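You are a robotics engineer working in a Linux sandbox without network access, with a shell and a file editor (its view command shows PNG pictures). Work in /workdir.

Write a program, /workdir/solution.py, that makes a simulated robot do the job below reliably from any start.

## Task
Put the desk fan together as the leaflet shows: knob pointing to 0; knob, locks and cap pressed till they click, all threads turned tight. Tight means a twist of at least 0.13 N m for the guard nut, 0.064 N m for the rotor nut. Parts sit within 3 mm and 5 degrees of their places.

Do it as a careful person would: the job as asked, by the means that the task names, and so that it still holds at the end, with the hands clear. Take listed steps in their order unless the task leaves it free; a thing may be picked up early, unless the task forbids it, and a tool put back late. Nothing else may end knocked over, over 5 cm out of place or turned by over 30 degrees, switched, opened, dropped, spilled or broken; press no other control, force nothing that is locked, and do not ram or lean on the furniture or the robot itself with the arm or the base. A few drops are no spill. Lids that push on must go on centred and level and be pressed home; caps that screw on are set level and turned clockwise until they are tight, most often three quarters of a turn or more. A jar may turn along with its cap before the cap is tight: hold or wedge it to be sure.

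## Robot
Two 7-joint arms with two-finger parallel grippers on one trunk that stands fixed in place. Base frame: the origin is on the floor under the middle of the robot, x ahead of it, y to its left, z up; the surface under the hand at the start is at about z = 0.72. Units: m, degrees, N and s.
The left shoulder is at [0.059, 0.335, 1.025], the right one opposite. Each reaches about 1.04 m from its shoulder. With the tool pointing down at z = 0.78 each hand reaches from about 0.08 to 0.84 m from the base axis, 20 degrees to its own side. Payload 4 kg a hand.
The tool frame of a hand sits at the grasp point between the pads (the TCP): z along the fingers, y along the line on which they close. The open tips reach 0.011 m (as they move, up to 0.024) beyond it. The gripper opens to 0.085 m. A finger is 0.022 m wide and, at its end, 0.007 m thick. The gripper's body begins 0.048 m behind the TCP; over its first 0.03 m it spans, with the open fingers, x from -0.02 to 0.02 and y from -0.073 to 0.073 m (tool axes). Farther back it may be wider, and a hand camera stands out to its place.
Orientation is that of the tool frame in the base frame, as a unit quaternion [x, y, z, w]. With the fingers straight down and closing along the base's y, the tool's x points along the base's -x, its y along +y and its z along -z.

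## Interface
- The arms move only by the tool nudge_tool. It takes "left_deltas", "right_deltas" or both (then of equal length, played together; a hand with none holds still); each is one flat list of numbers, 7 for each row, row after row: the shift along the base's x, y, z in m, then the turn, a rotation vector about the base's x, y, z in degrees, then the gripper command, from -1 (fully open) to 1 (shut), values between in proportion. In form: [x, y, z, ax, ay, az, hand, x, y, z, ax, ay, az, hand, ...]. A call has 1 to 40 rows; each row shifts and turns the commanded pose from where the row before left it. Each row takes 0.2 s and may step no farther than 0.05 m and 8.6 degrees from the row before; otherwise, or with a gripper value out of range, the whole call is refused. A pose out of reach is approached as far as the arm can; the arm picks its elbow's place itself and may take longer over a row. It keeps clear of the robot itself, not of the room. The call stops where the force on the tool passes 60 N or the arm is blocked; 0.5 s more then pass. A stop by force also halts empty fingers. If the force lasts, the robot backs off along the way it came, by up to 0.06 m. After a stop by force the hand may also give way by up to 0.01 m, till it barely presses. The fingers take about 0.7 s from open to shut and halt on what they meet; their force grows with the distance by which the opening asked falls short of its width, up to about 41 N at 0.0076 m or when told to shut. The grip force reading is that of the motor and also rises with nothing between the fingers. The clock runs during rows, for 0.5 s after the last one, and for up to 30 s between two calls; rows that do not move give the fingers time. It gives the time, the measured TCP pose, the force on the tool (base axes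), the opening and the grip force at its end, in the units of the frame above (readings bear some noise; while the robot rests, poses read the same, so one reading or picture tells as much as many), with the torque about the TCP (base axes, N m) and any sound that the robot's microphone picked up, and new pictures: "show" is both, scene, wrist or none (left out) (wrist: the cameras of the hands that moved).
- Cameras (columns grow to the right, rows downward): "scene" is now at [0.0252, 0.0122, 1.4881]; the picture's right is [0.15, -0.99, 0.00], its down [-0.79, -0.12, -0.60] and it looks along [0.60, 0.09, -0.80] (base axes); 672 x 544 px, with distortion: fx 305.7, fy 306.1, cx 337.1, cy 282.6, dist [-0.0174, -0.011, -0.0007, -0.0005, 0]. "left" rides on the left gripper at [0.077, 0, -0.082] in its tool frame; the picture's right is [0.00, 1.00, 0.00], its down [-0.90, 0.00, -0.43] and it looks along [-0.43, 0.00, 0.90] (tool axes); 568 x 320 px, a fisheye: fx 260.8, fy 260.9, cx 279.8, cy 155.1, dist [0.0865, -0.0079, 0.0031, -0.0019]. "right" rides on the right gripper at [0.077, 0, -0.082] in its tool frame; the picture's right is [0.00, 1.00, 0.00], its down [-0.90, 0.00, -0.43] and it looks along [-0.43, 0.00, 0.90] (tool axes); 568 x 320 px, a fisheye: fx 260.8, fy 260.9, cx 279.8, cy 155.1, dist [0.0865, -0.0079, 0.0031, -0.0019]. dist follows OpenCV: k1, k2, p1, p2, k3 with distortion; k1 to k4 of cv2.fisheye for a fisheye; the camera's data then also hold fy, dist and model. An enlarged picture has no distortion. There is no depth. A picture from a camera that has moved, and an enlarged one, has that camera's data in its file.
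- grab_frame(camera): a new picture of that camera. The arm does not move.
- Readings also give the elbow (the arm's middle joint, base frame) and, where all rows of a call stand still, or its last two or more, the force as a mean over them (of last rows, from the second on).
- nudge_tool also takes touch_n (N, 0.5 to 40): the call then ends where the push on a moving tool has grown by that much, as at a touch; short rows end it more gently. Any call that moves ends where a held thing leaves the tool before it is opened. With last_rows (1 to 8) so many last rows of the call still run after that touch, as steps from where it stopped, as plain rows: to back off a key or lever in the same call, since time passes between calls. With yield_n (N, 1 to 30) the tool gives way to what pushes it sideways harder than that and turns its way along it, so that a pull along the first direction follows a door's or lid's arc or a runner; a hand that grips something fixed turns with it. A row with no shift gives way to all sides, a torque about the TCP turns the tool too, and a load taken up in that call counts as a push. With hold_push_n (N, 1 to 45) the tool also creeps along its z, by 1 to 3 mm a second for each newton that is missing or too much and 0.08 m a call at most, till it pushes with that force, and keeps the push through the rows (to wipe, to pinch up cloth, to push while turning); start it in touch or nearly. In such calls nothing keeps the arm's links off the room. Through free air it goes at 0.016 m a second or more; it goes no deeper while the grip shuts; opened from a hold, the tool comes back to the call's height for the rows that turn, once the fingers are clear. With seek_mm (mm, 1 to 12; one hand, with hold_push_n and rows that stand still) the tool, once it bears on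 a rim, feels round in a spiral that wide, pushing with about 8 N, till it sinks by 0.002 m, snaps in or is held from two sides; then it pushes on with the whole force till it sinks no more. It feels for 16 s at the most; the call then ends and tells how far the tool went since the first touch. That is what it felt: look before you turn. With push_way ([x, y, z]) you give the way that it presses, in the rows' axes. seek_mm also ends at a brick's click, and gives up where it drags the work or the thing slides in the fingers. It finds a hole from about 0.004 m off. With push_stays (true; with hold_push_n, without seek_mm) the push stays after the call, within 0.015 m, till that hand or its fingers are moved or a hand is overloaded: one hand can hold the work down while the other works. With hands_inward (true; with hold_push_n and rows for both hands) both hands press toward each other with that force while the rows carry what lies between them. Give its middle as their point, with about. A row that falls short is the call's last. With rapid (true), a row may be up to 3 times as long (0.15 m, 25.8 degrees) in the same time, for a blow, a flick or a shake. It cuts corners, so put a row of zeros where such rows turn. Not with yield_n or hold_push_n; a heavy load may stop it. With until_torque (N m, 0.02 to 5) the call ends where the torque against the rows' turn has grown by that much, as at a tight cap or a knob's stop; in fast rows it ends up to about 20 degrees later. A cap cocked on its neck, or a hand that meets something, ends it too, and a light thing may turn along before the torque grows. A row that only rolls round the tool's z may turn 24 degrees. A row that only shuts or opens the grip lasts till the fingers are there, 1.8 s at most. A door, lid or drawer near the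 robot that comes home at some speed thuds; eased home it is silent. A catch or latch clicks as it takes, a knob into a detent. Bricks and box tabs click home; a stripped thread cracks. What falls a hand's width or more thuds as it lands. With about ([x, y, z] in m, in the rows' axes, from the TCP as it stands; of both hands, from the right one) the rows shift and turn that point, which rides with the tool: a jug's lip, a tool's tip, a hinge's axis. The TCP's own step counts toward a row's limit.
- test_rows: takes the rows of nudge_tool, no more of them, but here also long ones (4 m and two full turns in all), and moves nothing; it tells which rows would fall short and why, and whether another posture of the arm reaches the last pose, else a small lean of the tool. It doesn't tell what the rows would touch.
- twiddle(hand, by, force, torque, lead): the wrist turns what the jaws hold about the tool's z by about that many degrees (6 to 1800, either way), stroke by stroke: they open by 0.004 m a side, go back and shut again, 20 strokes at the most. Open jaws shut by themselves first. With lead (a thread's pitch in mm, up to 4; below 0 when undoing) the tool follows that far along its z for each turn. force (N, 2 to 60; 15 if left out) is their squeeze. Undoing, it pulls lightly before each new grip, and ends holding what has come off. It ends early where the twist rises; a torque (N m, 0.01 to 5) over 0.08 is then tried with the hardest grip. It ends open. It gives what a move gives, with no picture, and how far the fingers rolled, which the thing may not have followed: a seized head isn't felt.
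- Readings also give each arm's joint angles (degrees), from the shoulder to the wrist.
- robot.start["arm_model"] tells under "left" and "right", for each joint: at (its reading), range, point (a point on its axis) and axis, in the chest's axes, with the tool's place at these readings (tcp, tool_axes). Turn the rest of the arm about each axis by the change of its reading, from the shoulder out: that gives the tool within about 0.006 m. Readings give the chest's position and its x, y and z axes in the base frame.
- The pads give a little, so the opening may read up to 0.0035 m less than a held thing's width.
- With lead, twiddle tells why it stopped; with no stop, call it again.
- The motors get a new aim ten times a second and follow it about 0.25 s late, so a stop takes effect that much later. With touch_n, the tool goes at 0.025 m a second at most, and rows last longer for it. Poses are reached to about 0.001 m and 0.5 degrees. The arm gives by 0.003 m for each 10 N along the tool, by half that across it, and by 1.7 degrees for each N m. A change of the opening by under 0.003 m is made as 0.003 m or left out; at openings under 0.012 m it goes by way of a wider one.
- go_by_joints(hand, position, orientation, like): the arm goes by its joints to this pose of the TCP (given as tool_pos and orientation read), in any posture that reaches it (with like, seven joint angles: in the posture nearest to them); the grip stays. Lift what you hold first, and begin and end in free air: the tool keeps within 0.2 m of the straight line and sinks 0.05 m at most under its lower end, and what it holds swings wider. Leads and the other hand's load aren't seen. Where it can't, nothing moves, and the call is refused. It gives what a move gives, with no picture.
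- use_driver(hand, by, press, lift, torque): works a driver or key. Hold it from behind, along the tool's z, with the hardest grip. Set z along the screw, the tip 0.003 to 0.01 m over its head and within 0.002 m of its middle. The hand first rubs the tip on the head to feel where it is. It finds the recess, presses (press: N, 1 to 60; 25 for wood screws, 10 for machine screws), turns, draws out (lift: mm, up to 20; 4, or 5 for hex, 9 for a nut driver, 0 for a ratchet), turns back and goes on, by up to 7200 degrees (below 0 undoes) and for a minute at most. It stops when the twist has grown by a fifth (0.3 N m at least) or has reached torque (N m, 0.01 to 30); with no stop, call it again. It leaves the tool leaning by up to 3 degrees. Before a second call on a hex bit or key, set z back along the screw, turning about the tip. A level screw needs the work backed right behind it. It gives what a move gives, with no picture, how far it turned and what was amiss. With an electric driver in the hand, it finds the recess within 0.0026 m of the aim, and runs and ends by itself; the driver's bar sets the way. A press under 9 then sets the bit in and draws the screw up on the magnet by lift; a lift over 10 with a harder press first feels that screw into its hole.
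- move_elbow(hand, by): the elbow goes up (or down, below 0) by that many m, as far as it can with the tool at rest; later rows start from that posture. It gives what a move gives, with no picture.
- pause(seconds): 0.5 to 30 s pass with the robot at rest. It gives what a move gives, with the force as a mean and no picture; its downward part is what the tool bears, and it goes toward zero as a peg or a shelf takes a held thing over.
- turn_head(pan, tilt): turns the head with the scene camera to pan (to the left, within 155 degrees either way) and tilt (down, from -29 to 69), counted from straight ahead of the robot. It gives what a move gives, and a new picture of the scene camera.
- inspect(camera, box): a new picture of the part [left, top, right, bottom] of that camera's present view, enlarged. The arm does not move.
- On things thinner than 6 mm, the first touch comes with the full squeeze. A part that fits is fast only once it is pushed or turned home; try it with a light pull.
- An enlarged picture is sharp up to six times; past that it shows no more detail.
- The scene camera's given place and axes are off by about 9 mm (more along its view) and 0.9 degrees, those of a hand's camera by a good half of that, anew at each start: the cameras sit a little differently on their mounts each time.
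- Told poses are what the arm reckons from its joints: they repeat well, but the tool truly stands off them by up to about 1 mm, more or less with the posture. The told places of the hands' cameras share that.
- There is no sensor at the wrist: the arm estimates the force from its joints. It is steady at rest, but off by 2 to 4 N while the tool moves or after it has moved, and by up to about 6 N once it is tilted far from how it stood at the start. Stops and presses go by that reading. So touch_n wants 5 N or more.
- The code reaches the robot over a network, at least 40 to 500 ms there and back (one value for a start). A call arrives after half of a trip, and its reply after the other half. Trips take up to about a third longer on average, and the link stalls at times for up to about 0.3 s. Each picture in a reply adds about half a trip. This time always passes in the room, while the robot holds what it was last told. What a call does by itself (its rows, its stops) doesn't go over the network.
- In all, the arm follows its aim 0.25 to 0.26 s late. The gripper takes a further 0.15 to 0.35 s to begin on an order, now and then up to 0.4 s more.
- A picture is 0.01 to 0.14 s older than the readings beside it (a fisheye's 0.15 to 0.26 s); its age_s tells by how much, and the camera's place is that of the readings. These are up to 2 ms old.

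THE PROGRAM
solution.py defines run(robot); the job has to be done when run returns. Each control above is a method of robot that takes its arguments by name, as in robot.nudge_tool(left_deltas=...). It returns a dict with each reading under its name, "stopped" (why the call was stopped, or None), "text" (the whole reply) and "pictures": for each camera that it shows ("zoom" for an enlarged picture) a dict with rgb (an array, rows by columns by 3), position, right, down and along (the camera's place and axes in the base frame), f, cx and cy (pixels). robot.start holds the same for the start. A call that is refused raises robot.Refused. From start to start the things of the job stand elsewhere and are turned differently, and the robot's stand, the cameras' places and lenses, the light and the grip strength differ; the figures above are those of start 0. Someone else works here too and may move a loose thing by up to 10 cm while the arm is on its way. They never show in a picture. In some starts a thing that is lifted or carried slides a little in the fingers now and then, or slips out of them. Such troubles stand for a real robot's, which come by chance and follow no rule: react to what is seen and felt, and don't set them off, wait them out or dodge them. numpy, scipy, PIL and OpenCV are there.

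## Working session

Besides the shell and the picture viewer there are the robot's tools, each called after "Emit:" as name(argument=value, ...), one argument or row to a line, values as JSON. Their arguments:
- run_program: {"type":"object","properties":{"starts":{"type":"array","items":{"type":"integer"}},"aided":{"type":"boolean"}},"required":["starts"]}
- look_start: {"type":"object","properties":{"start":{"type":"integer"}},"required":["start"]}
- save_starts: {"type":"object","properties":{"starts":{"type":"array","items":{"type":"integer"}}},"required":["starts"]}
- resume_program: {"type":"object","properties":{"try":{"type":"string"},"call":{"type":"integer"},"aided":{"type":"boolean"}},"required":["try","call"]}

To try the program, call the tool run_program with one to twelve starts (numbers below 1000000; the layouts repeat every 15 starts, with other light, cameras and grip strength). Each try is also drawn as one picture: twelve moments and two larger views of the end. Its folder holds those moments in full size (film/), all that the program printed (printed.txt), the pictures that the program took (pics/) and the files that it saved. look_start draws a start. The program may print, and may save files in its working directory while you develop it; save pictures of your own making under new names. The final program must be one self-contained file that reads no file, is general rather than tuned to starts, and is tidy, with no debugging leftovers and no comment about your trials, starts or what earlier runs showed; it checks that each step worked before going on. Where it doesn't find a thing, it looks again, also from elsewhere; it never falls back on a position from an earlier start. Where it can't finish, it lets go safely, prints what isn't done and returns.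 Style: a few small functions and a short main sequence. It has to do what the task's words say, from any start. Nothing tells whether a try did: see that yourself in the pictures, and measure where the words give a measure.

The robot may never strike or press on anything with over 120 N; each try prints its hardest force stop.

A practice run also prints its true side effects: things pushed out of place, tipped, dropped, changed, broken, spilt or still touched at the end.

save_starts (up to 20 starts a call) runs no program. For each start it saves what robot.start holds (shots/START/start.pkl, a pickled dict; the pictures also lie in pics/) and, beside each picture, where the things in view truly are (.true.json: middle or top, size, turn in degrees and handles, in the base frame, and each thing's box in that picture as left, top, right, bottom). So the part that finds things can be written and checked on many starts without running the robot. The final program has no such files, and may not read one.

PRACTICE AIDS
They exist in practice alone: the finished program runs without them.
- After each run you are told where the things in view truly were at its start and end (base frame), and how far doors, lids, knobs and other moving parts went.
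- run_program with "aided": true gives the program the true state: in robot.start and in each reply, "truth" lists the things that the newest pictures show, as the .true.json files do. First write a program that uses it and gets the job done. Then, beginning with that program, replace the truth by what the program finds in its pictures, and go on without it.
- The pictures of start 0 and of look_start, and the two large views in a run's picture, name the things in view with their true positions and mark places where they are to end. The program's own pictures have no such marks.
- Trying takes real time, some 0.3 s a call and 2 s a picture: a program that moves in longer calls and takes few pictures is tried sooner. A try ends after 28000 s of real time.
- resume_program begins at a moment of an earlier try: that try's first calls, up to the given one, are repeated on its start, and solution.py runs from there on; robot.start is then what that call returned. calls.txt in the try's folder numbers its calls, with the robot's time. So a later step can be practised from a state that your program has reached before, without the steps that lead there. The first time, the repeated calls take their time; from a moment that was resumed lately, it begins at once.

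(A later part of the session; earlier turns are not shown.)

```bash
cd /workdir/dev; cat p2_vision.py p2b_search.py
```

```text
# ---------------------------------------------------------------- seeing

class View:
    """An undistorted picture with the pose of its camera, corrected for the way it is mounted."""

    def __init__(self, picture, mount=np.zeros(6), blocked=None):
        self.told = camera_pose(picture)
        self.camera = self.told @ twist(mount)
        self.focal, self.centre = picture["f"], np.array([picture["cx"], picture["cy"]])
        self.rgb, self.blocked = picture["rgb"], blocked
        self.light = cv2.GaussianBlur(self.rgb.astype(np.float32), (0, 0), 0.8) + 25
        self.paints = paints(self)
        self.unglared = max(np.mean(self.rgb.min(2) < 244), 0.6)

    def project(self, points):
        local = moved(inv(self.camera), points)
        return local[..., :2] / np.maximum(local[..., 2:], MM) * self.focal + self.centre

    def shows(self, points):
        pixels = self.project(points)
        inside = ((pixels > 3) & (pixels < np.array(self.light.shape[1::-1]) - 4)).all(axis=-1)
        return inside & ~self.blocked(points) if self.blocked else inside


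def camera_pose(picture):
    out = pose(picture["position"])
    axes = np.array([picture["right"], picture["down"], picture["along"]]).T
    out[:3, :3] = Rotation.from_matrix(axes).as_matrix()
    return out


def sample(image, pixels):
    return cv2.remap(image, pixels.astype(np.float32), None, cv2.INTER_LINEAR,
                     borderMode=cv2.BORDER_REPLICATE)


def hidden(points, eye, drums):
    """Which points lie behind one of the upright drums (radius, bottom, top)."""
    out = np.zeros(len(points), bool)
    ray = eye - points
    nearest = -(points[:, :2] * ray[:, :2]).sum(1) / ((ray[:, :2] ** 2).sum(1) + 1e-12)
    for radius, bottom, top in np.multiply(drums, MM):
        ends = (np.array([[bottom], [top]]) - points[:, 2]) / (ray[:, 2] + 1e-12)
        first, last = np.maximum(ends.min(0), 0), ends.max(0)
        closest = points[:, :2] + ray[:, :2] * np.clip(nearest, first, last)[:, None]
        out |= (last > first) & (np.linalg.norm(closest, axis=1) < radius - 0.5 * MM)
    return out


def visible_edges(view, shape, where, anywhere=False):
    """The edge points of a shape that the view should show, their directions and colours."""
    eye = moved(inv(where), view.camera[:3, 3])
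    points, wall, face, fillet, tones = np.split(shape.edges, [3, 6, 9, 10], axis=1)
    along, ray = np.cross(wall, face), eye - points
    sides = ((ray * wall).sum(1) > 0).astype(int) + ((ray * face).sum(1) > 0)
    bulge = unit(np.cross(along, ray))
    bulge *= np.sign((bulge * (wall + face)).sum(1, keepdims=True))
    keep = ((sides == 1) | (sides == 2) & (fillet[:, 0] == 0)) & ~hidden(points, eye, shape.drums)
    points = moved(where, points + fillet * (bulge - wall - face))
    keep &= anywhere or view.shows(points)
    return points[keep], along[keep] @ where[:3, :3].T, tones[keep]


def across_edges(view, points, along):
    """The directions across edges, in space and in the picture, and the pixels in a metre there."""
    normals = unit(np.cross(points - view.camera[:3, 3], along))
    ahead, across = (view.project(points + way * MM) - view.project(points)
                     for way in (along, normals))
    square = unit(ahead)[:, ::-1] * [1, -1]
    scale = (across * square).sum(1) / MM
    return normals, square * np.sign(scale)[:, None], abs(scale)


def edge_candidates(view, shape, where, span, count=6):
    """The visible edge points, their normals, and the picture's edges near: offsets, strengths."""
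    points, along, tones = visible_edges(view, shape, where)
    normals, square, scale = across_edges(view, points, along)
    if not len(points):
        return points, normals, np.zeros((0, count)), np.zeros((0, count))
    half = int(min(span * scale.max(), 200)) + 5
    grid = view.project(points)[:, None] + np.arange(-half, half + 1)[:, None] * square[:, None]
    ahead = square[:, None, ::-1] * [1, -1]
    profile = np.mean([sample(view.light, grid + s * ahead) for s in range(-2, 3)], axis=0)
    change = (profile[:, 2:] - profile[:, :-2]) / 2 / cv2.blur(profile, (13, 1))[:, 1:-1]
    tint = (cv2.blur(change, (7, 1)) * tones[:, None]).sum(2)
    fitting = np.where(tones.any(1)[:, None], np.clip(tint / 0.012, 0, 1), 1)
    slope = np.linalg.norm(change, axis=2)
    before, middle, after = slope[:, :-2], slope[:, 1:-1], slope[:, 2:]
    peaks = np.where((middle > before) & (middle >= after), middle * fitting[:, 1:-1], 0)
    fine = np.clip((before - after) / (2 * (before - 2 * middle + after) - 1e-9), -0.5, 0.5)
    best = np.argsort(-peaks, axis=1)[:, :count]
    offsets = (best - half + 2 + np.take_along_axis(fine, best, 1)) / scale[:, None]
    peaks = np.take_along_axis(peaks, best, 1) ** 2
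    return points, normals, offsets, peaks / (peaks + 0.025 ** 2)


Fit = namedtuple("Fit", "pose score")


def fit(views, shape, guess, spread, about=None, starts=120):
    """The pose near a guess at which a shape's edges lie best on those of some pictures.

    spread: how far off the guess may be, in mm and degrees along the axes of the frame `about`.
    """
    about = guess if about is None else about
    spread = np.r_[np.multiply(spread[:3], MM), np.radians(spread[3:])]
    grain = max(np.linalg.norm(guess[:3, 3] - views[0].camera[:3, 3]) / views[0].focal, 0.25 * MM)
    state, where = np.zeros(6), guess
    for share, count in ((1, starts), (0.25, starts // 4), (0, 1)):
        span = share * np.linalg.norm(spread * [1, 1, 0.7, *[shape.radius / 2] * 3]) * 0.7 + 2 * grain
        seen = [edge_candidates(view, shape, where, 3 * span) for view in views]
        points, normals, offsets, strengths = map(np.concatenate, zip(*seen))
        if len(points) < 10:
            return Fit(guess, 0.0)
        jacobian = np.c_[normals @ about[:3, :3],
                         np.cross(points - about[:3, 3], normals) @ about[:3, :3]] * spread
        steps = RNG.normal(size=(count, 6)) * share * (np.arange(count) > 0)[:, None]
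        for slack in np.r_[np.geomspace(span / 2, grain, 7), grain, grain]:
            misses = offsets - (steps @ jacobian.T)[..., None]
            votes = strengths / (1 + (misses / slack / 1.5) ** 2) ** 2
            weight, miss = votes.max(2), np.take_along_axis(misses, votes.argmax(2)[..., None], 2)
            pull = (weight[..., None] * jacobian).swapaxes(1, 2) / (3 * slack) ** 2
            steps += np.linalg.solve(pull @ jacobian + np.eye(6),
                                     pull @ miss - (state + steps)[..., None])[..., 0]
        best = np.argmax(weight.mean(1) - 0.004 * ((state + steps) ** 2).sum(1))
        state = state + steps[best]
        where = about @ twist(state * spread) @ inv(about) @ guess
    return Fit(where, weight.mean() / views[-1].unglared)


def paints(view):
    """Maps of how blue, yellow, red or pale each pixel is, from 0 to 1."""
    red, green, blue = cv2.split(view.light)
    blueness, yellowness, redness = ((a - b) / (a + b)
                                     for a, b in ((blue, red), (green, blue), (red, green)))
    maps = {"blue": np.clip((blueness - 0.07) / 0.07, 0, 1),
            "yellow": np.clip((yellowness - 0.09) / 0.07, 0, 1)}
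    maps["table"] = np.clip((np.percentile(blueness, 30) + 0.027 - blueness) / 0.01, 0, 1)
    maps["grey"] = 1 - maps["table"]
    least = max(np.median(redness), 0) + 0.03
    maps["red"] = np.clip((redness - least) / 0.04, 0, 1) * (1 - maps["yellow"])
    maps["pale"] = np.clip((green - 90) / 40, 0, 1) * (
        1 - np.max([maps["blue"], maps["yellow"], maps["red"]], axis=0))
    return maps


def colour_match(view, shape, where):
    match = 1.0
    for paint, marks in shape.marks:
        points = moved(where, marks)
        shown = view.shows(points) & ~hidden(marks, moved(inv(where), view.camera[:3, 3]),
                                             shape.drums)
        if shown.any():
            match *= sample(view.paints[paint], view.project(points[shown])[None]).mean()
    return match


def search(view, shape, middle, reach, count=5, doubt=1, turns=None):
    """The likeliest poses of a shape that stands within reach of a point, fitted, best first."""
    step = np.clip(shape.radius / 20, 1.2 * MM, 6 * MM)
    size = 2 * int(reach / step) + 1
    corners = np.float32([(0, 0), (1, 0), (1, 1), (0, 1)]) * (size - 1)
    shift = lambda cells: np.c_[(np.array(cells) - size // 2) * step, np.zeros(len(cells))]
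    blot = np.ones((int(step * view.focal / np.linalg.norm(middle - view.camera[:3, 3])) + 1,) * 2)
    slopes = [cv2.Sobel(np.log(view.light), -1, *order, scale=1 / 8) for order in ((1, 0), (0, 1))]

    @cache
    def response(tone, sector):
        x, y = np.cos(sector * np.pi / 8), np.sin(sector * np.pi / 8)
        across, along = x * slopes[0] + y * slopes[1], x * slopes[1] - y * slopes[0]
        power = np.maximum(across @ np.float32(tone), 0) ** 2 if any(tone) else (across ** 2).sum(2)
        return cv2.dilate(power / (power + 4 * (along ** 2).sum(2) + 0.02 ** 2), blot)

    def swept(image, point):
        warp = cv2.getPerspectiveTransform(corners, np.float32(view.project(point + shift(corners))))
        return cv2.warpPerspective(image, warp, (size, size), flags=cv2.WARP_INVERSE_MAP)

    best, yaws = np.zeros((size, size)), np.zeros((size, size))
    for yaw in turns or range(0, shape.period or 1, 6 if shape.radius > 0.03 else 10):
        where = pose(middle, yaw)
        points, along, tones = (part[::len(shape.edges) // 70 + 1]
                                for part in visible_edges(view, shape, where, anywhere=True))
        sectors = np.round(bearing(across_edges(view, points, along)[1].T) / 22.5) % 16
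        score = sum(swept(response(tuple(tone), sector), point)
                    for point, tone, sector in zip(points, tones, sectors)) / len(points)
        for paint, marks in shape.marks:
            score *= sum(swept(view.paints[paint], mark) for mark in moved(where, marks)) / len(marks)
        yaws[score > best], best = yaw, np.maximum(best, score)
    peaks = best * (best == cv2.dilate(best, np.ones((9, 9))))
    finds = []
    for row, column in zip(*np.unravel_index(np.argsort(-peaks, axis=None)[:count], peaks.shape)):
        if peaks[row, column] > 0.4 * peaks.max():
            guess = pose(middle + shift([(column, row)])[0], yaws[row, column])
            find = fit([view], shape, guess, (step / MM, step / MM, doubt, 0, 0, 4), starts=40)
            finds.append(Fit(find.pose, find.score * colour_match(view, shape, find.pose)))
    return sorted(finds, key=lambda find: -find.score)
```

```bash
cd /workdir/dev; cat p3_arm.py p4_calib.py p5_bench.py
```

```text
# ---------------------------------------------------------------- the arms

OPEN = 0.085
HIGH = TABLE + 0.25


def tool_pose(at, heading, lean=0.0):
    """Fingers down, the camera's side towards a heading, the fingers leaning towards that side."""
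    out = pose(at)
    out[:3, :3] = Rotation.from_euler("ZXY", [heading, 180, lean], degrees=True).as_matrix()
    return out


def heading_of(tool):
    return bearing(tool[:, 1]) + 90


def tip_reach(width):
    """How far the fingertips stand beyond the grasp point at an opening."""
    return np.sqrt(0.05715 ** 2 - (width / 2 - 0.0053) ** 2) - 0.0324


def hand_boxes(width):
    """The lower and upper corners of boxes round the fingers, the body and the camera."""
    gap, tip = width / 2 / MM, tip_reach(width) / MM
    finger = np.array([[(-11, gap, tip - 18), (11, gap + 8, tip)],
                       [(-13, gap, tip - 42), (13, gap + 17, tip - 18)],
                       [(-20, gap - 5, -78), (20, gap + 32, tip - 42)]])
    other = finger.copy()
    other[:, :, 1] = -finger[:, ::-1, 1]
    rest = [[(-20, -40, -78), (20, 40, -48)], [(-45, -45, -310), (45, 45, -78)],
            [(40, -48, -125), (105, 48, -75)]]
    return np.concatenate([finger, other, rest]) * MM


def behind_hand(tool, width, points, eye):
    """Which points the fingers or the gripper's body hide from an eye."""
    eye, points = moved(inv(tool), eye), moved(inv(tool), points)
    ends = (hand_boxes(width)[:7, :, None] - eye) / (points - eye + 1e-12)
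    enter, leave = ends.min(1).max(-1), ends.max(1).min(-1)
    return ((enter < leave) & (enter < 1) & (leave > 0)).any(0)


Load = namedtuple("Load", "shape hold width")


class Arm:
    """One arm with its gripper and camera."""

    def __init__(self, robot, side):
        self.robot, self.side, self.sign = robot, side, 1 if side == "left" else -1
        self.shoulder = np.array([0.059, 0.335 * self.sign, 1.025])
        self.clicks, self.load, self.origin, self.spill = 0, None, None, None
        self.note(robot.start)
        self.lens = robot.start["pictures"][side]
        self.eye = inv(self.tool) @ camera_pose(self.lens)
        self.mount, self.opening = np.zeros(6), OPEN

    def note(self, reply):
        read = lambda name: reply[f"{self.side}_{name}"]
        self.reply, self.width, self.force = reply, read("grip_width"), np.array(read("force"))
        self.tool = pose(read("tool_pos"))
        self.tool[:3, :3] = Rotation.from_quat(read("orientation")).as_matrix()
        self.clicks += any("snap" in line for line in reply["text"].splitlines() if "heard" in line)
        if self.load and self.width < self.load.width - 0.004:
            self.load, self.spill = None, self.tool @ inv(self.load.hold)
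            raise Trouble("the part slipped out of the fingers")
        return reply

    def roll(self, tool):
        """How far a pose is turned from facing away from the shoulder."""
        return wrap(heading_of(tool) - bearing(tool[:3, 3] - self.shoulder))

    def strain(self, tool):
        """0 for an easy pose, 1 near the end of the arm's reach or of a joint's range."""
        wrist = moved(tool, (0, 0, -0.31)) - self.shoulder
        stretch = np.linalg.norm(wrist)
        bend = np.degrees(np.arccos(wrist @ tool[:3, 2] / stretch)) - np.interp(
            stretch, (0.3, 0.5, 0.68, 0.735), (86, 56, 26, 0))
        return max(0, (stretch - 0.66) / 0.06, (0.38 - stretch) / 0.08, (bend - 85) / 22,
                   (abs(self.roll(tool)) - 60) / 90)

    def play(self, rows, **options):
        command = 1 - 2 * np.clip(self.opening, 0, OPEN) / OPEN
        for first in range(0, len(rows), 40):
            flat = [float(value) for row in rows[first:first + 40] for value in (*row, command)]
            if self.note(self.robot.nudge_tool(**{f"{self.side}_deltas": flat}, **options))["stopped"]:
                break
        return self.reply["stopped"]

    def path(self, start, goal, step):
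        """Poses along the straight way between two, turning the way that the wrist allows."""
        shift = goal[:3, 3] - start[:3, 3]
        turn = self.roll(goal) - self.roll(start) + wrap(
            bearing(goal[:3, 3] - self.shoulder) - bearing(start[:3, 3] - self.shoulder))
        swing = Rotation.from_matrix((inv(start) @ pose(yaw=-turn) @ goal)[:3, :3]).as_rotvec()
        angle = abs(turn) + np.degrees(np.linalg.norm(swing))
        count = int(max(np.linalg.norm(shift) / step, angle / 8)) + 1
        return [pose(start[:3, 3] + share * shift, share * turn) @ pose(-start[:3, 3]) @ start
                @ twist([0, 0, 0, *share * swing]) for share in np.linspace(0, 1, count + 1)]

    def move(self, goal, step=0.035, **options):
        """Goes straight to a pose, by steps of that length. Tells why it stopped, if it did."""
        path = self.path(self.tool, goal, step)
        rows = [[*(b - a)[:3, 3], *Rotation.from_matrix((b @ inv(a))[:3, :3]).as_rotvec(degrees=True)]
                for a, b in zip(path, path[1:])]
        return self.play(rows + [[0] * 6], **options)

    def settle(self, goal, step=0.035):
        """Goes to a pose through free air, and takes out what is left of the error."""
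        self.move(goal, step)
        if np.linalg.norm((goal - self.tool)[:3, 3]) > 0.7 * MM:
            self.move(goal)

    def travel(self, goal, height=HIGH, step=0.035):
        """Rises, crosses over to a pose and comes down on it."""
        if self.tool[2, 3] < height - 0.005:
            self.move(raised(self.tool, height - self.tool[2, 3]), step)
        if goal[2, 3] < height - 0.005:
            self.move(raised(goal, height - goal[2, 3]), step)
        self.move(goal, step)

    def park(self):
        """Goes aside, and there puts the elbow back where it is of most use."""
        aside = tool_pose((0.38, 0.5 * self.sign, HIGH + 0.07), 30 * self.sign)
        if apart(self.tool, aside) > 0.02:
            self.travel(aside)
            self.note(self.robot.go_by_joints(
                hand=self.side, position=aside[:3, 3].tolist(), like=[-10, 10, -25, 100, 5, 70, 0],
                orientation=Rotation.from_matrix(aside[:3, :3]).as_quat().tolist()))

    def grip(self, opening):
        self.opening = opening
        self.play([[0] * 6])

    def aimed(self, point, distance, heading, lean):
        """The pose in which the camera looks at a point from a distance."""
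        tool = tool_pose((0, 0, 0), heading, lean)
        return pose(point - moved(tool @ self.eye, (0, 0, distance))) @ tool

    def watch(self, point, distance, leans=(25, 15, 5)):
        """Brings the camera to look at a point, the easiest way."""
        self.opening = OPEN
        goal = min((self.aimed(point, distance, bearing(point - self.shoulder), lean)
                    for lean in leans), key=self.strain)
        self.travel(raised(goal, max(HIGH - goal[2, 3], 0)))

    def unseen(self, tool, width, load, points):
        """Which points are hidden from the camera by the hand and its load, or out of its view."""
        camera = tool @ self.eye
        local = moved(inv(camera), points)
        out = behind_hand(tool, width, points, camera[:3, 3])
        if load:
            part, drum = load.hold @ inv(tool), (load.shape.radius / MM, 0, load.shape.height / MM)
            out |= hidden(moved(part, points), moved(part, camera[:3, 3]), [drum])
        return out | (abs(local[:, 1]) > 0.62 * np.hypot(local[:, 0], local[:, 2]))

    def look(self, shape, where, held=False):
        return self.view(moved(where, shape.middle), shape.size + 0.015, held)

    def view(self, point, radius, held=False):
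        """An enlarged picture of the surroundings of a point, or of the part that is held."""
        lens, local = self.lens, moved(inv(self.tool @ self.eye @ twist(self.mount)), point)
        angle = np.arctan2(np.linalg.norm(local[:2]), local[2])
        bent = angle * np.polyval([*lens["dist"][::-1], 1], angle ** 2)
        middle = lens["f"] * bent * unit(local[:2]) + (lens["cx"], lens["cy"])
        half = np.clip(lens["f"] * np.arctan(radius / np.linalg.norm(local)), 35, 190)
        return View(zoom(self.robot, self.side, middle, half, lens), self.mount,
                    partial(self.unseen, self.tool, self.width, None if held else self.load))


def zoom(robot, camera, middle, half, lens):
    size = np.array(lens["rgb"].shape[1::-1])
    middle = np.clip(middle, (half, 10), size - (half, 10))
    reach = np.array([half, min(half / 2, middle[1], size[1] - middle[1])])
    frame = np.clip([middle - reach, middle + reach], 0, size)
    return robot.inspect(camera=camera, box=frame.ravel().tolist())["pictures"]["zoom"]


# ---------------------------------------------------------------- calibration

SPOT = pose((0.012, -0.11, 0.028))


def solve_mount(sightings, base):
    """The camera's mount and the base's pose that best explain where its digits were seen."""
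    def misses(values):
        where = base @ SPOT @ twist([*values[6:8], 0, 0, 0, values[8]])
        errors = [inv(where) @ told @ twist(values[:6]) @ seen for told, seen in sightings]
        return np.r_[values[:6] / np.repeat([0.006, 0.01], 3),
                     np.ravel([[*error[:3, 3] / (0.4 * MM), yaw_of(error) / 0.15] for error in errors])]

    values = least_squares(misses, np.zeros(9), x_scale=MM).x
    return values[:6], base @ SPOT @ twist([*values[6:8], 0, 0, 0, values[8]]) @ inv(SPOT)


def calibrate(arm, base):
    """Finds how a hand's camera is mounted, from the digits on the base seen from many sides."""
    sightings = []
    for roll, lean, distance, aside in (
            (0, 25, 0.34, 0), (-45, 25, 0.27, 0.09), (-80, 5, 0.27, -0.09), (-135, 0, 0.28, 0),
            (0, 5, 0.27, -0.1), (0, 30, 0.27, 0.1), (0, 20, 0.27, -0.1), (135, 0, 0.28, 0),
            (80, 5, 0.27, 0.09), (45, 25, 0.27, -0.09)):
        spot = (base @ SPOT)[:3, 3]
        goal = arm.aimed(spot, distance, bearing(spot - arm.shoulder) + roll, lean) @ pose((0, aside, 0))
        goal = raised(goal, max(TABLE + 0.19 - goal[2, 3], 0))
        eye = (inv(base) @ goal @ arm.eye)[:3, 3]
        if arm.strain(goal) > 1 or hidden(DIGITS.edges[:, :3], eye, BASE.drums).mean() > 0.3:
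            continue
        arm.move(goal)
        view = arm.view(spot, 0.075 if sightings else 0.14)
        rough = (fit([view], BASE, base, (6, 6, 6, 0.5, 0.5, 1.5), base @ SPOT) if sightings
                 else search(view, BASE, base[:3, 3], 0.07, doubt=6, turns=[yaw_of(base)])[0])
        seen = fit([view], DIGITS, rough.pose, (1, 1, 3, 0.5, 0.5, 1), rough.pose @ SPOT)
        if seen.score > 0.5:
            sightings.append((view.told, inv(view.camera) @ seen.pose @ SPOT))
            arm.mount, base = solve_mount(sightings, base)
    if len(sightings) < 3:
        raise Trouble(f"the {arm.side} camera does not see the base")
    log('mount', arm.side, len(sightings), arm.mount * 1000, pstr(base), np.round([(inv(base @ SPOT) @ t @ twist(arm.mount) @ s)[:3, 3] * 1000 for t, s in sightings], 1).tolist())  #DBG
    return base


# ---------------------------------------------------------------- the bench

PARTS = (REAR_GUARD, FRONT_GUARD, ROTOR, GUARD_NUT, CAP, KNOB, ROTOR_NUT, LOCK, LOCK, LOCK, LOCK)
SURE = 0.5
AREAS = [np.array([0.6, y, TABLE]) for y in (0.02, 0.36, -0.32)]


class Thing:
    def __init__(self, shape, where):
        self.shape, self.pose = shape, where


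def gap_to_boxes(frame, boxes, points):
    local = moved(inv(frame), points)[:, None]
    return np.maximum(boxes[:, 0] - local, local - boxes[:, 1]).max(2).min(initial=1)


class Bench:
    """What is known of the table: the fan so far, the trays and the loose parts."""

    def __init__(self, robot):
        self.robot, self.arms = robot, [Arm(robot, "left"), Arm(robot, "right")]
        self.base, self.trays, self.loose, self.mounted = None, [], [], []
        self.scene_mount, self.doubts, self.misses = np.zeros(6), [], []

    def take(self, arm):
        """Gives an arm the room: the other goes aside."""
        for other in self.arms:
            if other is not arm:
                other.park()
        return arm

    def nearest(self, point):
        return min(self.arms, key=lambda arm: np.linalg.norm(point - arm.shoulder))

    def scene_views(self, points=AREAS, radius=0.27):
        """Enlarged pictures of the head's camera, with both hands out of its way."""
        self.take(None)
        lens = self.robot.turn_head(pan=0, tilt=50)["pictures"]["scene"]
        whole = View(lens, self.scene_mount)
        return [View(zoom(self.robot, "scene", whole.project(point), radius * lens["f"]
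                          / np.linalg.norm(point - lens["position"]), lens), self.scene_mount)
                for point in points]

    def floor(self, point):
        """The height of what lies under a point: the table, or the floor of a tray."""
        inside = [(abs(moved(inv(tray), point))[:2] < (0.118, 0.193)).all() for tray in self.trays]
        return TABLE + 0.004 * any(inside)

    def obstacles(self, skip=None):
        things = [(TRAY, tray) for tray in self.trays] + [(BASE, self.base)]
        things += [(shape, self.base @ seat) for shape, seat in self.mounted]
        things += [(thing.shape, thing.pose) for thing in self.loose if thing is not skip]
        return np.vstack([moved(where, shape.hull) for shape, where in things])

    def room(self, tool, width, points):
        """The hand's least distance from some points, the table and what stands behind the trays."""
        boxes = hand_boxes(width)
        corners = moved(tool, np.array([list(product(*box.T)) for box in boxes]))
        height = corners[..., 2] - TABLE
        back = max(moved(tray, TRAY.hull)[:, 0].max() for tray in self.trays) + 0.025
        behind = (back + 0.2 * height - corners[..., 0])[height < 0.28].min(initial=1)
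        near = points[(np.linalg.norm(points - tool[:3, 3], axis=1) < 0.22)
                      & (points[:, 2] > corners[..., 2].min() - 0.02)]
        return min(gap_to_boxes(tool, boxes, near), behind, height[6:].min() - 0.015)

    def headroom(self, tool, width, points):
        """The least room that the hand has on its way up from a pose."""
        return min(self.room(raised(tool, height), width, points)
                   for height in (0, 0.012, 0.03, 0.06, 0.09, 0.12))

    def free(self, find, shape):
        """Whether a find is clear of the fan and of the parts that are known."""
        inside = (abs(moved(inv(self.base), find.pose[:3, 3])[:2] - (0, -0.04)) < (0.08, 0.115)).all()
        return not inside and all(
            apart(find.pose, thing.pose) > max(shape.radius, 0.75 * thing.shape.radius) + 0.005
            for thing in self.loose)

    def sight(self, view, shape, point, reach):
        """Where a picture shows a loose part of some shape near a point, the surest first."""
        point = np.r_[point[:2], TABLE + 0.003]
        finds = []
        for find in search(view, shape, point, reach, 8):
            eye, at = view.camera[:3, 3], find.pose[:3, 3]
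            drop = (at - eye) * (self.floor(at) - at[2]) / (at - eye)[2]
            find = fit([view], shape, pose(drop) @ find.pose, (1, 1, 0.7, 0, 0, 1), starts=20)
            finds.append(Fit(find.pose, find.score * colour_match(view, shape, find.pose)))
        return sorted((find for find in finds if self.free(find, shape)), key=lambda find: -find.score)

    def outside(self):
        """The shape that the fan now shows from above, and its pose on the base."""
        shape, frame = BASE, pose()
        for part, seat in self.mounted:
            if part in (REAR_GUARD, FRONT_GUARD):
                shape, frame = part, seat
            elif part in (LOCK, CAP):
                shape = shape.under(part, (inv(frame) @ seat)[:3, 3])
        return shape, frame

    def find_fan(self, arm):
        """Looks at the fan from above: it may have been pushed or turned."""
        shape, seat = self.outside()
        where = self.base @ seat
        self.take(arm).watch(moved(where, shape.middle), 0.3)
        view = arm.look(shape, where)
        seen = fit([view], shape, where, (3, 3, 0.5, 0, 0, 2))
        if seen.score < SURE:
            view = arm.view(where[:3, 3], 0.25)
            seen = search(view, shape, where[:3, 3], 0.12,
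                          turns=[yaw_of(where) + turn for turn in range(-42, 43, 6)])[0]
        seen = max((fit([view], shape, seen.pose @ pose(yaw=turn), (1, 1, 0.5, 0, 0, 2), starts=12)
                    for turn in range(-32, 33, 4)), key=lambda find: find.score)
        log('fan', shape.name, pstr(seen.pose), round(seen.score, 2))  #DBG
        if seen.score < SURE:
            raise Lost("the fan is nowhere to be seen")
        base = seen.pose @ inv(seat)
        self.base = pose([*base[:2, 3], TABLE], yaw_of(base))

    def missing(self):
        parts = list(PARTS)
        for shape in [shape for shape, _ in self.mounted] + [thing.shape for thing in self.loose]:
            parts.remove(shape)
        return parts

    def overview(self, point, reach=0.13):
        """Looks at the table round a point with a hand's camera, and notes the parts there."""
        point = np.r_[point[:2], TABLE]
        arm = self.take(self.nearest(point))
        arm.watch(point, 0.37)
        view = arm.view(point, 0.25)
        for index, tray in enumerate(self.trays):
            if apart(tray, pose(point)) < 0.15:
                seen = fit([view], TRAY, tray, (9, 9, 0.3, 0, 0, 1))
                self.trays[index] = seen.pose if seen.score > 0.4 else tray
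        self.loose = [thing for thing in self.loose
                      if (abs(thing.pose[:3, 3] - point) > (reach - 0.02, reach - 0.02, 0.02)).any()]
        finds = cache(lambda shape: self.sight(view, shape, point, reach))
        for shape in self.missing():
            log('overview', shape.name, *[(np.round(f.pose[:3, 3] * 1000).tolist(), round(float(f.score), 2)) for f in finds(shape) if self.free(f, shape) and f.score > 0.3][:3])  #DBG
            self.loose += [Thing(shape, find.pose) for find in finds(shape)
                           if find.score > SURE and self.free(find, shape)][:1]
        return view

    def look_again(self):
        """After a mishap: looks at the fan, and wherever a part may have moved or fallen."""
        if self.trays:
            self.find_fan(self.nearest(self.base[:3, 3]))
            for where in self.doubts + [arm.spill for arm in self.arms if arm.spill is not None]:
                self.overview(where[:3, 3])
        for arm in self.arms:
            arm.spill = None

    def locate(self, shape):
        """The loose parts of a shape. If none is known, the head and then the hands look for one."""
        def places():
            finds = [find for view, area in zip(self.scene_views(), AREAS)
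                     for find in self.sight(view, shape, area, 0.26)]
            yield from (find.pose[:3, 3] for find in sorted(finds, key=lambda f: -f.score)[:2])
            yield from product((0.5, 0.7), (0.45, 0.25, 0.05, -0.15, -0.35))

        search_order = places()
        while shape not in [thing.shape for thing in self.loose]:
            place = next(search_order, None)
            if place is None:
                raise Lost(f"the {shape.name} is nowhere to be seen")
            self.overview(place)
        return [thing for thing in self.loose if thing.shape is shape]

    def survey(self):
        """Finds the base, calibrates all cameras on it, and finds the trays and the parts."""
        views = self.scene_views()

        def best(shape):
            return max(((find, view) for view, area in zip(views, AREAS)
                        for find in search(view, shape, area, 0.26, doubt=10)),
                       key=lambda pair: pair[0].score)

        found, view = best(BASE)
        self.base = pose([*found.pose[:2, 3], TABLE], yaw_of(found.pose))
        for arm in self.arms:
            self.base = calibrate(self.take(arm), self.base)
        self.scene_mount[:3] = (self.base - found.pose)[:3, 3] @ view.told[:3, :3]
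        for view in views:
            view.camera = view.told @ twist(self.scene_mount)
        guards = [np.r_[best(guard)[0].pose[:2, 3], TABLE] for guard in (FRONT_GUARD, REAR_GUARD)]
        for guard, view in zip(guards, self.scene_views(guards, 0.4)):
            tray = search(view, TRAY, guard, 0.12, 8, doubt=3, turns=range(0, 180, 2))[0]
            log('tray', guard, pstr(tray.pose), tray.score)  #DBG
            self.trays.append(pose([*tray.pose[:2, 3], TABLE], yaw_of(tray.pose)))
            near = np.sign(moved(inv(tray.pose), guard)[1])
            ends = [self.overview(moved(self.trays[-1], (0, end * near, 0))) for end in (0.1, -0.1)]
            self.trays[-1] = fit(ends, TRAY, self.trays[-1], (5, 5, 0.3, 0, 0, 1)).pose
        log('trays', *map(pstr, self.trays), 'scene', self.scene_mount * 1000, 'missing', [s.name for s in self.missing()])  #DBG
```

```bash
cd /workdir/dev; cat p6_handle.py p7_main.py
```

```text
# ---------------------------------------------------------------- picking a part up

Grip = namedtuple("Grip", "width tips headings leans shifts side", defaults=[(0, 5, -5), 0])
LEANS = (20, 10, 0, 30)
GRIPS = {
    KNOB: Grip(28, 3, range(10, 360, 20), LEANS, (0,)),
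    REAR_GUARD: Grip(6.3, 33, range(0, 360, 90), (0, 10, 20), (0,), 94.5),
    GUARD_NUT: Grip(47, 3, range(0, 360, 15), (0, 10, -10, 20, 30, -20)),
    ROTOR: Grip(42, 13, range(60, 360, 90), LEANS, (0,)),
    ROTOR_NUT: Grip(28, 4, range(0, 360, 45), (0, 10, -10, 20, 30, -20)),
    FRONT_GUARD: Grip(52, 31, range(0, 360, 15), (10, 0, 20), (0,)),
    LOCK: Grip(16, 4, range(0, 360, 10), (*LEANS, 40), (0, 4, -4, 7, -7)),
    CAP: Grip(42, 2.5, range(0, 360, 15), LEANS)}
Plan = namedtuple("Plan", "cost thing step arm hold opening seat")


def holds(grip):
    """The ways to grip a part, as poses of the tool in the part's frame, each with a cost."""
    for heading, lean, shift, side in product(grip.headings, grip.leans, grip.shifts,
                                              {grip.side, -grip.side}):
        height = grip.tips + 11 * abs(np.sin(np.radians(lean)))
        tips = pose(yaw=heading) @ tool_pose(np.array([shift, side, height]) * MM, 0, lean)
        if height - shift * np.tan(np.radians(lean)) < grip.tips + 6:
            yield (tips @ pose((0, 0, -tip_reach(grip.width * MM))),
                   0.15 * grip.leans.index(lean) + 0.1 * abs(shift))


def effort(arm, tool):
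    strain = max(arm.strain(tool), arm.strain(raised(tool, 0.05)))
    return 2 * strain ** 2 + 20 * max(strain - 0.9, 0) + (arm.roll(tool) / 150) ** 2


def crowding(bench, tool, opening, points):
    return (max(0.004 - bench.headroom(tool, opening, points), 0) / 0.002) ** 2


def jinx(bench, tool):
    """The cost of a grip that is like those that have failed."""
    return sum(2 * (apart(tool, miss) < 0.03 and abs(tool[:3, 1] @ miss[:3, 1]) > 0.94)
               for miss in bench.misses)


def plan(bench, thing, step):
    """The arm, the grip and the turn on its seat with which a part moves most easily."""
    grip, points, seats = GRIPS[thing.shape], bench.obstacles(thing), step.seats()
    starts = sorted(((cost + effort(arm, thing.pose @ hold), arm, hold)
                     for arm in bench.arms for hold, cost in holds(grip)), key=lambda start: start[0])
    best = Plan(np.inf, *[None] * 6)
    for cost, arm, hold in starts:
        if cost > best.cost:
            break
        tight = partial(crowding, bench, thing.pose @ hold, points=points)
        extra, opening = min((tight(opening) + extra, opening) for extra, gap in ((0, 14), (0.4, 8))
                             for opening in [(grip.width + gap) * MM])
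        extra += tight(grip.width * MM) + jinx(bench, thing.pose @ hold)
        for seat, total in seats:
            tool = bench.base @ seat @ hold
            total += cost + extra + effort(arm, tool)
            if total < best.cost:
                total += crowding(bench, tool, (grip.width + 6) * MM, points)
                if total < best.cost:
                    best = Plan(total, thing, step, arm, hold, opening, seat)
    PLANS[id(best.hold), id(thing), id(step)] = (f'plan {thing.shape.name} cost {best.cost:.2f} {best.arm.side} open {best.opening*1000:.0f} lean {180-tilt_of(best.hold):.0f} roll {best.arm.roll(thing.pose @ best.hold):.0f} {best.arm.roll(bench.base @ best.seat @ best.hold):.0f} strain {best.arm.strain(thing.pose @ best.hold):.2f} {best.arm.strain(bench.base @ best.seat @ best.hold):.2f} room {bench.room(thing.pose @ best.hold, best.opening, points)*1000:.1f} {bench.room(bench.base @ best.seat @ best.hold, (grip.width + 6) * MM, points)*1000:.1f} seat yaw {yaw_of(best.seat):.0f}')  #DBG
    return best


def choose(bench, steps):
    """Shares like parts out among like steps. Gives the plan for the easiest of these pairs."""
    things = bench.locate(steps[0].shape)
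    plans = [[plan(bench, thing, step) for thing in things] for step in steps]
    pairs = zip(*linear_sum_assignment([[way.cost ** 2 for way in row] for row in plans]))
    return min((plans[row][column] for row, column in pairs), key=lambda way: way.cost)


def refit(views, shape, guess, spread):
    """A part's pose from close by, or Trouble where the pictures do not show it there."""
    seen = fit(views, shape, guess, np.multiply(spread, [1] * 5 + [shape.period > 0]))
    if seen.score < 0.4:
        raise Trouble(f"the {shape.name} is not where it was")
    return seen.pose


def check_hold(arm):
    """Measures the part in the hand: it may turn or slide between the fingers."""
    shape, part = arm.load.shape, arm.tool @ inv(arm.load.hold)
    grasp = pose(moved(arm.tool, (0, 0, 0.015)), heading_of(arm.tool))
    view, free = arm.look(shape, part, held=True), (1, 1, 1, 1 + 4 * (shape is REAR_GUARD), 1, shape.period > 0)
    seen, slid = (fit([view], shape, part, np.multiply(spread, free), grasp)
                  for spread in ((0.7, 0.7, 0.5, 0.5, 1, 3), (4, 1, 4, 0.7, 5, 8)))
    if slid.score > seen.score + 0.03:
        seen = fit([view], shape, slid.pose, np.multiply((1, 0.7, 1.5, 0.5, 2, 3), free), grasp)
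    if seen.score < 0.45:
        raise Trouble(f"the {shape.name} does not sit well in the fingers")
    arm.load = arm.load._replace(hold=inv(seen.pose) @ arm.tool)


def viewpoint(bench, arm, tool, shape, where):
    """A free pose near another, and turned alike, from which the camera sees a shape well."""
    points, marks = bench.obstacles(), moved(where, shape.edges[::3, :3])

    def cost(goal):
        ray = unit((goal @ arm.eye)[:3, 3] - moved(where, shape.middle))
        hid = arm.unseen(goal, arm.width, arm.load, marks).mean()
        return (np.linalg.norm(goal - tool) + 0.3 * hid + 2 * max(hid - 0.5, 0)
                + 0.12 * np.linalg.norm(ray[:2]) + 0.05 * arm.strain(goal) ** 2)

    goals = [pose(moved(pose(yaw=heading_of(tool)), shift) * MM) @ tool for shift in product(
        (0, -20, -40, -70, -100, -140), (0, -40, 40, -90, 90), (0, 30, 70))]
    for goal in sorted(goals, key=cost):
        if all(bench.headroom(way, arm.opening + arm.width * bool(arm.load), points) > 0.008
               for way in arm.path(tool, goal, 0.02)[1:]) and arm.strain(goal) < 1:
            return goal
    return tool


def pick(bench, way):
    """Looks at a part from above and between the fingers, grips it and lifts it."""
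    log(PLANS[id(way.hold), id(way.thing), id(way.step)], 'at', pstr(way.thing.pose))  #DBG
    arm, thing, shape = bench.take(way.arm), way.thing, way.thing.shape
    tilt = [0.5 * (shape.radius > 0.03)] * 2
    arm.opening = way.opening
    arm.travel(viewpoint(bench, arm, raised(thing.pose @ way.hold, 0.07), shape, thing.pose))
    first = arm.look(shape, thing.pose)
    thing.pose = refit([first], shape, thing.pose, (3, 3, 1, *tilt, 4))
    goal = thing.pose @ way.hold
    arm.move(raised(goal, 0.07))
    if arm.move(raised(goal, 0.02), 5 * MM, touch_n=8) or arm.move(goal, 3 * MM, touch_n=7):
        bench.misses.append(goal)
        raise Trouble(f"something is in the way to the {shape.name}")
    second = arm.look(shape, thing.pose)
    for views in ([second], [first, second]):
        thing.pose = refit(views, shape, thing.pose, (1, 1, 2, *tilt, 1))
    hold = inv(thing.pose) @ arm.tool
    arm.grip(0)
    if not -3.5 * MM < arm.width - GRIPS[shape].width * MM < 1.2 * MM:
        bench.misses.append(goal)
        raise Trouble(f"the fingers missed the {shape.name}")
    bench.loose.remove(thing)
    arm.origin = arm.tool
    arm.load = Load(shape, hold, arm.width)
    arm.move(raised(arm.tool, 0.03), 0.01)
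    check_hold(arm)
    overhang = shape.radius + 0.125 - apart(thing.pose, bench.base)
    if overhang > 0 and len(bench.mounted) > 1 and thing.pose[2, 3] < TABLE + 0.06:
        arm.move(pose([*overhang * unit((thing.pose - bench.base)[:2, 3]), 0]) @ arm.tool, 0.01)


# ---------------------------------------------------------------- setting it down

@dataclass(eq=False)
class Step:
    """A part, its seat on the fan, and the shape and pose of a landmark there.

    The heights over the seat, in mm, are those at which the part is clear of the fan, at which it
    has to find its way on, and under which it is on.
    """
    shape: Shape
    seat: np.ndarray
    clear: float
    gate: float
    rest: float
    landmark: tuple = None

    def seats(self):
        """The poses in which the part may be set down, each with a cost."""
        if self.shape is KNOB:
            return [(self.seat @ pose(yaw=yaw), 0.6 * (yaw != 0) + abs(yaw) / 100)
                    for yaw in range(-120, 121, 20)]
        every = 90 if self.shape.period == 90 else 15
        return [(self.seat @ pose(yaw=yaw), 0) for yaw in range(0, 360, every)]


def at(x, y, z, yaw=0):
    return pose(np.array([x, y, z]) * MM, yaw)


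def sight_seat(bench, arm, step, seat):
    """Carries a part to where the camera sees past it to its seat. Gives the seat's pose."""
    landmark, frame = step.landmark or bench.outside()
    mark, target = bench.base @ frame, bench.base @ seat
    above = raised(target, (step.clear + 10) * MM) @ arm.load.hold
    goal = viewpoint(bench, arm, above, landmark, mark)
    arm.travel(goal, max(bench.obstacles()[:, 2].max() + 0.02 + arm.load.hold[2, 3], goal[2, 3]), 0.02)
    check_hold(arm)
    seen = fit([arm.look(landmark, mark)], landmark, mark, (2, 2, 0.7, 0, 0, 0.7),
               pose(moved(mark, landmark.middle)))
    if seen.score < 0.4:
        raise Trouble("the fan is not where it was")
    return seen.pose @ inv(mark) @ target


def lower(arm, step, target):
    """Lowers a part on its seat. Where it lands too high, it tries beside that place."""
    arm.move(raised(target, (step.clear + 10) * MM) @ arm.load.hold, 0.015)
    for shift in ((0, 0), (0, 0), (1.2, 0), (-1.2, 0), (0, 1.2), (0, -1.2)):
        aim = pose(moved(pose(yaw=heading_of(arm.tool)), (*shift, 0)) * MM) @ target
        for height in (step.gate + 5, step.gate + 2, -2):
            touched = arm.move(raised(aim, height * MM) @ arm.load.hold, 2 * MM, touch_n=6)
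            if height != step.gate + 2:
                check_hold(arm)
            if touched:
                break
        height = (arm.tool @ inv(arm.load.hold) - target)[2, 3] / MM
        log(f'landed {step.shape.name} {shift} {height:.1f} off {((arm.tool @ inv(arm.load.hold) - aim)[:2, 3] / MM).round(1)}')  #DBG
        if height < step.rest:
            return
        arm.move(raised(arm.tool, 5 * MM))
    raise Trouble(f"the {step.shape.name} does not go on")


def release(arm):
    """Lets go. Gives the pose in which the part then lies."""
    shape, part = arm.load.shape, arm.tool @ inv(arm.load.hold)
    arm.load = None
    arm.grip(arm.width + 7 * MM)
    return refit([arm.look(shape, part)], shape, part, (1, 1, 2, 2, 2, 3))


def press(bench, shape, where):
    """Presses a part down with the shut fingertips, harder and harder, till it clicks.

    The hand gives way to the side meanwhile, so that it does not tip the fan.
    """
    top, points = moved(where, (0, 0, shape.height)), bench.obstacles()

    def cost(way):
        arm, tool = way
        return (effort(arm, tool) + (180 - tilt_of(tool)) / 40 + (apart(arm.tool, tool) > 0.1) / 2
                + crowding(bench, raised(tool, 0.005), 0, points))

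    arm, tool = min(((arm, tool_pose(top, bearing(top - arm.shoulder) + roll, lean)
                      @ pose((0.01 * (lean > 0), 0, -tip_reach(0))))
                     for arm in bench.arms for roll in (0, -40, 40) for lean in LEANS), key=cost)
    bench.take(arm).travel(raised(tool, 0.02), HIGH)
    arm.grip(0)
    arm.settle(raised(tool, 0.01))
    free, clicks, sunk = arm.force, arm.clicks, np.zeros(3)
    arm.move(raised(tool, -0.004), 2 * MM, touch_n=6)
    log(f'touch {shape.name} {(arm.tool - tool)[2, 3] / MM:.1f} lean {180 - tilt_of(tool):.0f}')  #DBG
    for _ in range(24):
        push = arm.force - free
        if arm.clicks > clicks or push[2] > 51 or apart(arm.tool, tool) > 6 * MM:
            break
        step = np.r_[0.4 * push[:2], -3 if push[2] < 40 else -2] * MM
        arm.play([[*step, 0, 0, 0], [0] * 6])
        sunk += step
    log(f'pressed {shape.name} {((arm.tool - tool)[:3, 3] / MM).round(1)} {push.round(0)} N clicks {arm.clicks - clicks}')  #DBG
    arm.play([[*-sunk / 6, 0, 0, 0]] * 6 + [[*UP * 0.008, 0, 0, 0]] * 4)
    if arm.clicks == clicks:
        raise Trouble(f"the {shape.name} does not click")
    return arm


THREADS = {GUARD_NUT: (1.5, 0.19), ROTOR_NUT: (1.0, 0.1)}


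def tighten(bench, shape, where, target):
    """Spins a nut down its thread till the twist rises, then turns it home with a hard grip."""
    grip, (pitch, torque) = GRIPS[shape], THREADS[shape]
    reach = (grip.tips + 1) * MM + tip_reach(grip.width * MM)
    arm = bench.nearest(target[:3, 3])
    if apart(arm.tool, target) > 0.03 or tilt_of(arm.tool) < 177:
        tool = tool_pose(where[:3, 3] + UP * reach, bearing(target[:3, 3] - arm.shoulder))
        bench.take(arm).travel(raised(tool, 0.025))
        arm.grip((grip.width + 12) * MM)
        where = refit([arm.look(shape, where)], shape, where, (0.7, 0.7, 4, 1, 1, 15))
        arm.move(tool_pose(where[:3, 3] + UP * reach, heading_of(tool)), 3 * MM, touch_n=7)
    arm.settle(tool_pose([*target[:2, 3], where[2, 3] + reach], heading_of(arm.tool)))
    for _ in range(6):
        if arm.note(bench.robot.twiddle(hand=arm.side, by=1440, torque=torque, lead=pitch))["stopped"]:
            break
    arm.grip(0)
    tight = arm.play([[0, 0, 0, 0, 0, -1]] * 20, hold_push_n=12, until_torque=0.25)
    arm.grip((grip.width + 10) * MM)
    seen = refit([arm.look(shape, target)], shape, target, (0.7, 0.7, 3, 1, 1, 15))
    log('tightened', pstr(inv(target) @ seen))  #DBG
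    if (seen - target)[2, 3] > 2 * MM or "torque" not in (tight or ""):
        raise Trouble(f"the {shape.name} does not get tight")
    return arm


# ---------------------------------------------------------------- the job

STEPS = [
    Step(KNOB, at(*STEM, 28.5), 9.5, 9.5, 5.5, (DIGITS, pose())),
    Step(REAR_GUARD, at(0, 0, 100), 56, 4.4, 6, (MOTOR, pose())),
    Step(GUARD_NUT, at(0, 0, 104.6), 52, 10.5, 9.8, (SHAFT, pose())),
    Step(ROTOR, at(0, 0, 122.2), 34, 25, 3, (SHAFT, pose())),
    Step(ROTOR_NUT, at(0, 0, 148.3), 8, 8, 6.8, (ROTOR, at(0, 0, 122.2))),
    Step(FRONT_GUARD, at(0, 0, 144), 14, 14, 4),
    *[Step(LOCK, at(*corner, 149.2), 9, 9, 5, (PIN, at(*corner, 149.2, 90 * turn)))
      for turn, corner in enumerate(CORNERS)],
    Step(CAP, at(0, 0, 186), 7, 7, 4)]


def sits_right(way, error):
    """Whether a part that lies off its seat by some error is ready to be fastened."""
    shape = way.step.shape
    height, tilt = (2.2, 1.3) if shape.radius > 0.1 else (way.step.rest + 2, 6)
    pointer = wrap(yaw_of(way.seat @ error)) if shape is KNOB else 0
    return error[2, 3] < height * MM and tilt_of(error) < tilt and abs(pointer) < 2.5


def put_on(bench, steps):
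    """Brings a part to its seat. Gives the plan that it followed and the pose where it lies."""
    way = choose(bench, steps)
    shape = way.step.shape
    bench.doubts = [way.thing.pose]
    pick(bench, way)
    target = sight_seat(bench, way.arm, way.step, way.seat)
    lower(way.arm, way.step, target)
    where = release(way.arm)
    log('released', shape.name, pstr(inv(target) @ where))  #DBG
    tr(bench, way.arm, shape, where)  #DBG
    bench.doubts = []
    if not sits_right(way, inv(target) @ where):
        bench.loose.append(Thing(shape, where))
        raise Trouble(f"the {shape.name} does not sit right")
    return way, where, target


def fasten(bench, way, where, target):
    shape, arm = way.step.shape, way.arm
    if shape in THREADS:
        arm = tighten(bench, shape, where, target)
    elif shape in (KNOB, LOCK, CAP):
        arm = press(bench, shape, where)
    bench.mounted.append((shape, way.seat))
    bench.find_fan(arm)
    tr(bench, arm, shape, where)  #DBG


def let_go(bench):
    """Lays a part that is still held back where it came from, and lifts the hands clear."""
    for arm in bench.arms:
        if arm.load:
            shape = arm.load.shape
            with suppress(Trouble):
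                arm.travel(raised(arm.origin, 0.015), HIGH + 0.03, 0.02)
                arm.move(raised(arm.origin, -0.002), 2 * MM, touch_n=6)
                bench.loose.append(Thing(shape, release(arm)))
        if arm.tool[2, 3] < HIGH - 0.01:
            arm.grip(max(arm.opening, arm.width + 8 * MM))
            arm.move(raised(arm.tool, HIGH - arm.tool[2, 3]), 0.02)


def insist(bench, action, *details, tries=6):
    """Repeats an action till it works, and after each failure looks at how things stand."""
    for _ in range(tries):
        try:
            return action(bench, *details)
        except Trouble as trouble:
            print(f"Trying again: {trouble}.")
            log('TROUBLE', trouble); print('call', bench.robot.n)  #DBG
            let_go(bench)
            bench.look_again()
    raise Lost("it failed too often")


def run(robot):
    robot = Spy(robot); SPY.append(robot)  #DBG
    if robot.start.get('t', 0) == 0:  #DBG
      bench, steps = Bench(robot), list(STEPS)  #DBG2
    if robot.start.get('t', 0) > 0: bench = resume(robot.r); steps = [s for s in STEPS if not any(s.shape is a and abs(s.seat - b)[:3, 3].max() < 3e-3 for a, b in bench.mounted)]  #DBG
    try:
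        if bench.base is None:  #DBG
          insist(bench, Bench.survey, tries=2)  #DBG2
          save_state(bench, 'survey')  #DBG
        while steps:
            way, *poses = insist(bench, put_on, [s for s in steps if s.shape is steps[0].shape])
            insist(bench, fasten, way, *poses, tries=3)
            steps.remove(way.step)
            save_state(bench, f's{10 - len(steps)}')  #DBG
        print("The fan is put together.")
    except Lost as reason:
        print(f"Giving up: {reason}. Not done:", ", ".join(step.shape.name for step in steps))
    let_go(bench)
    bench.take(None)
```

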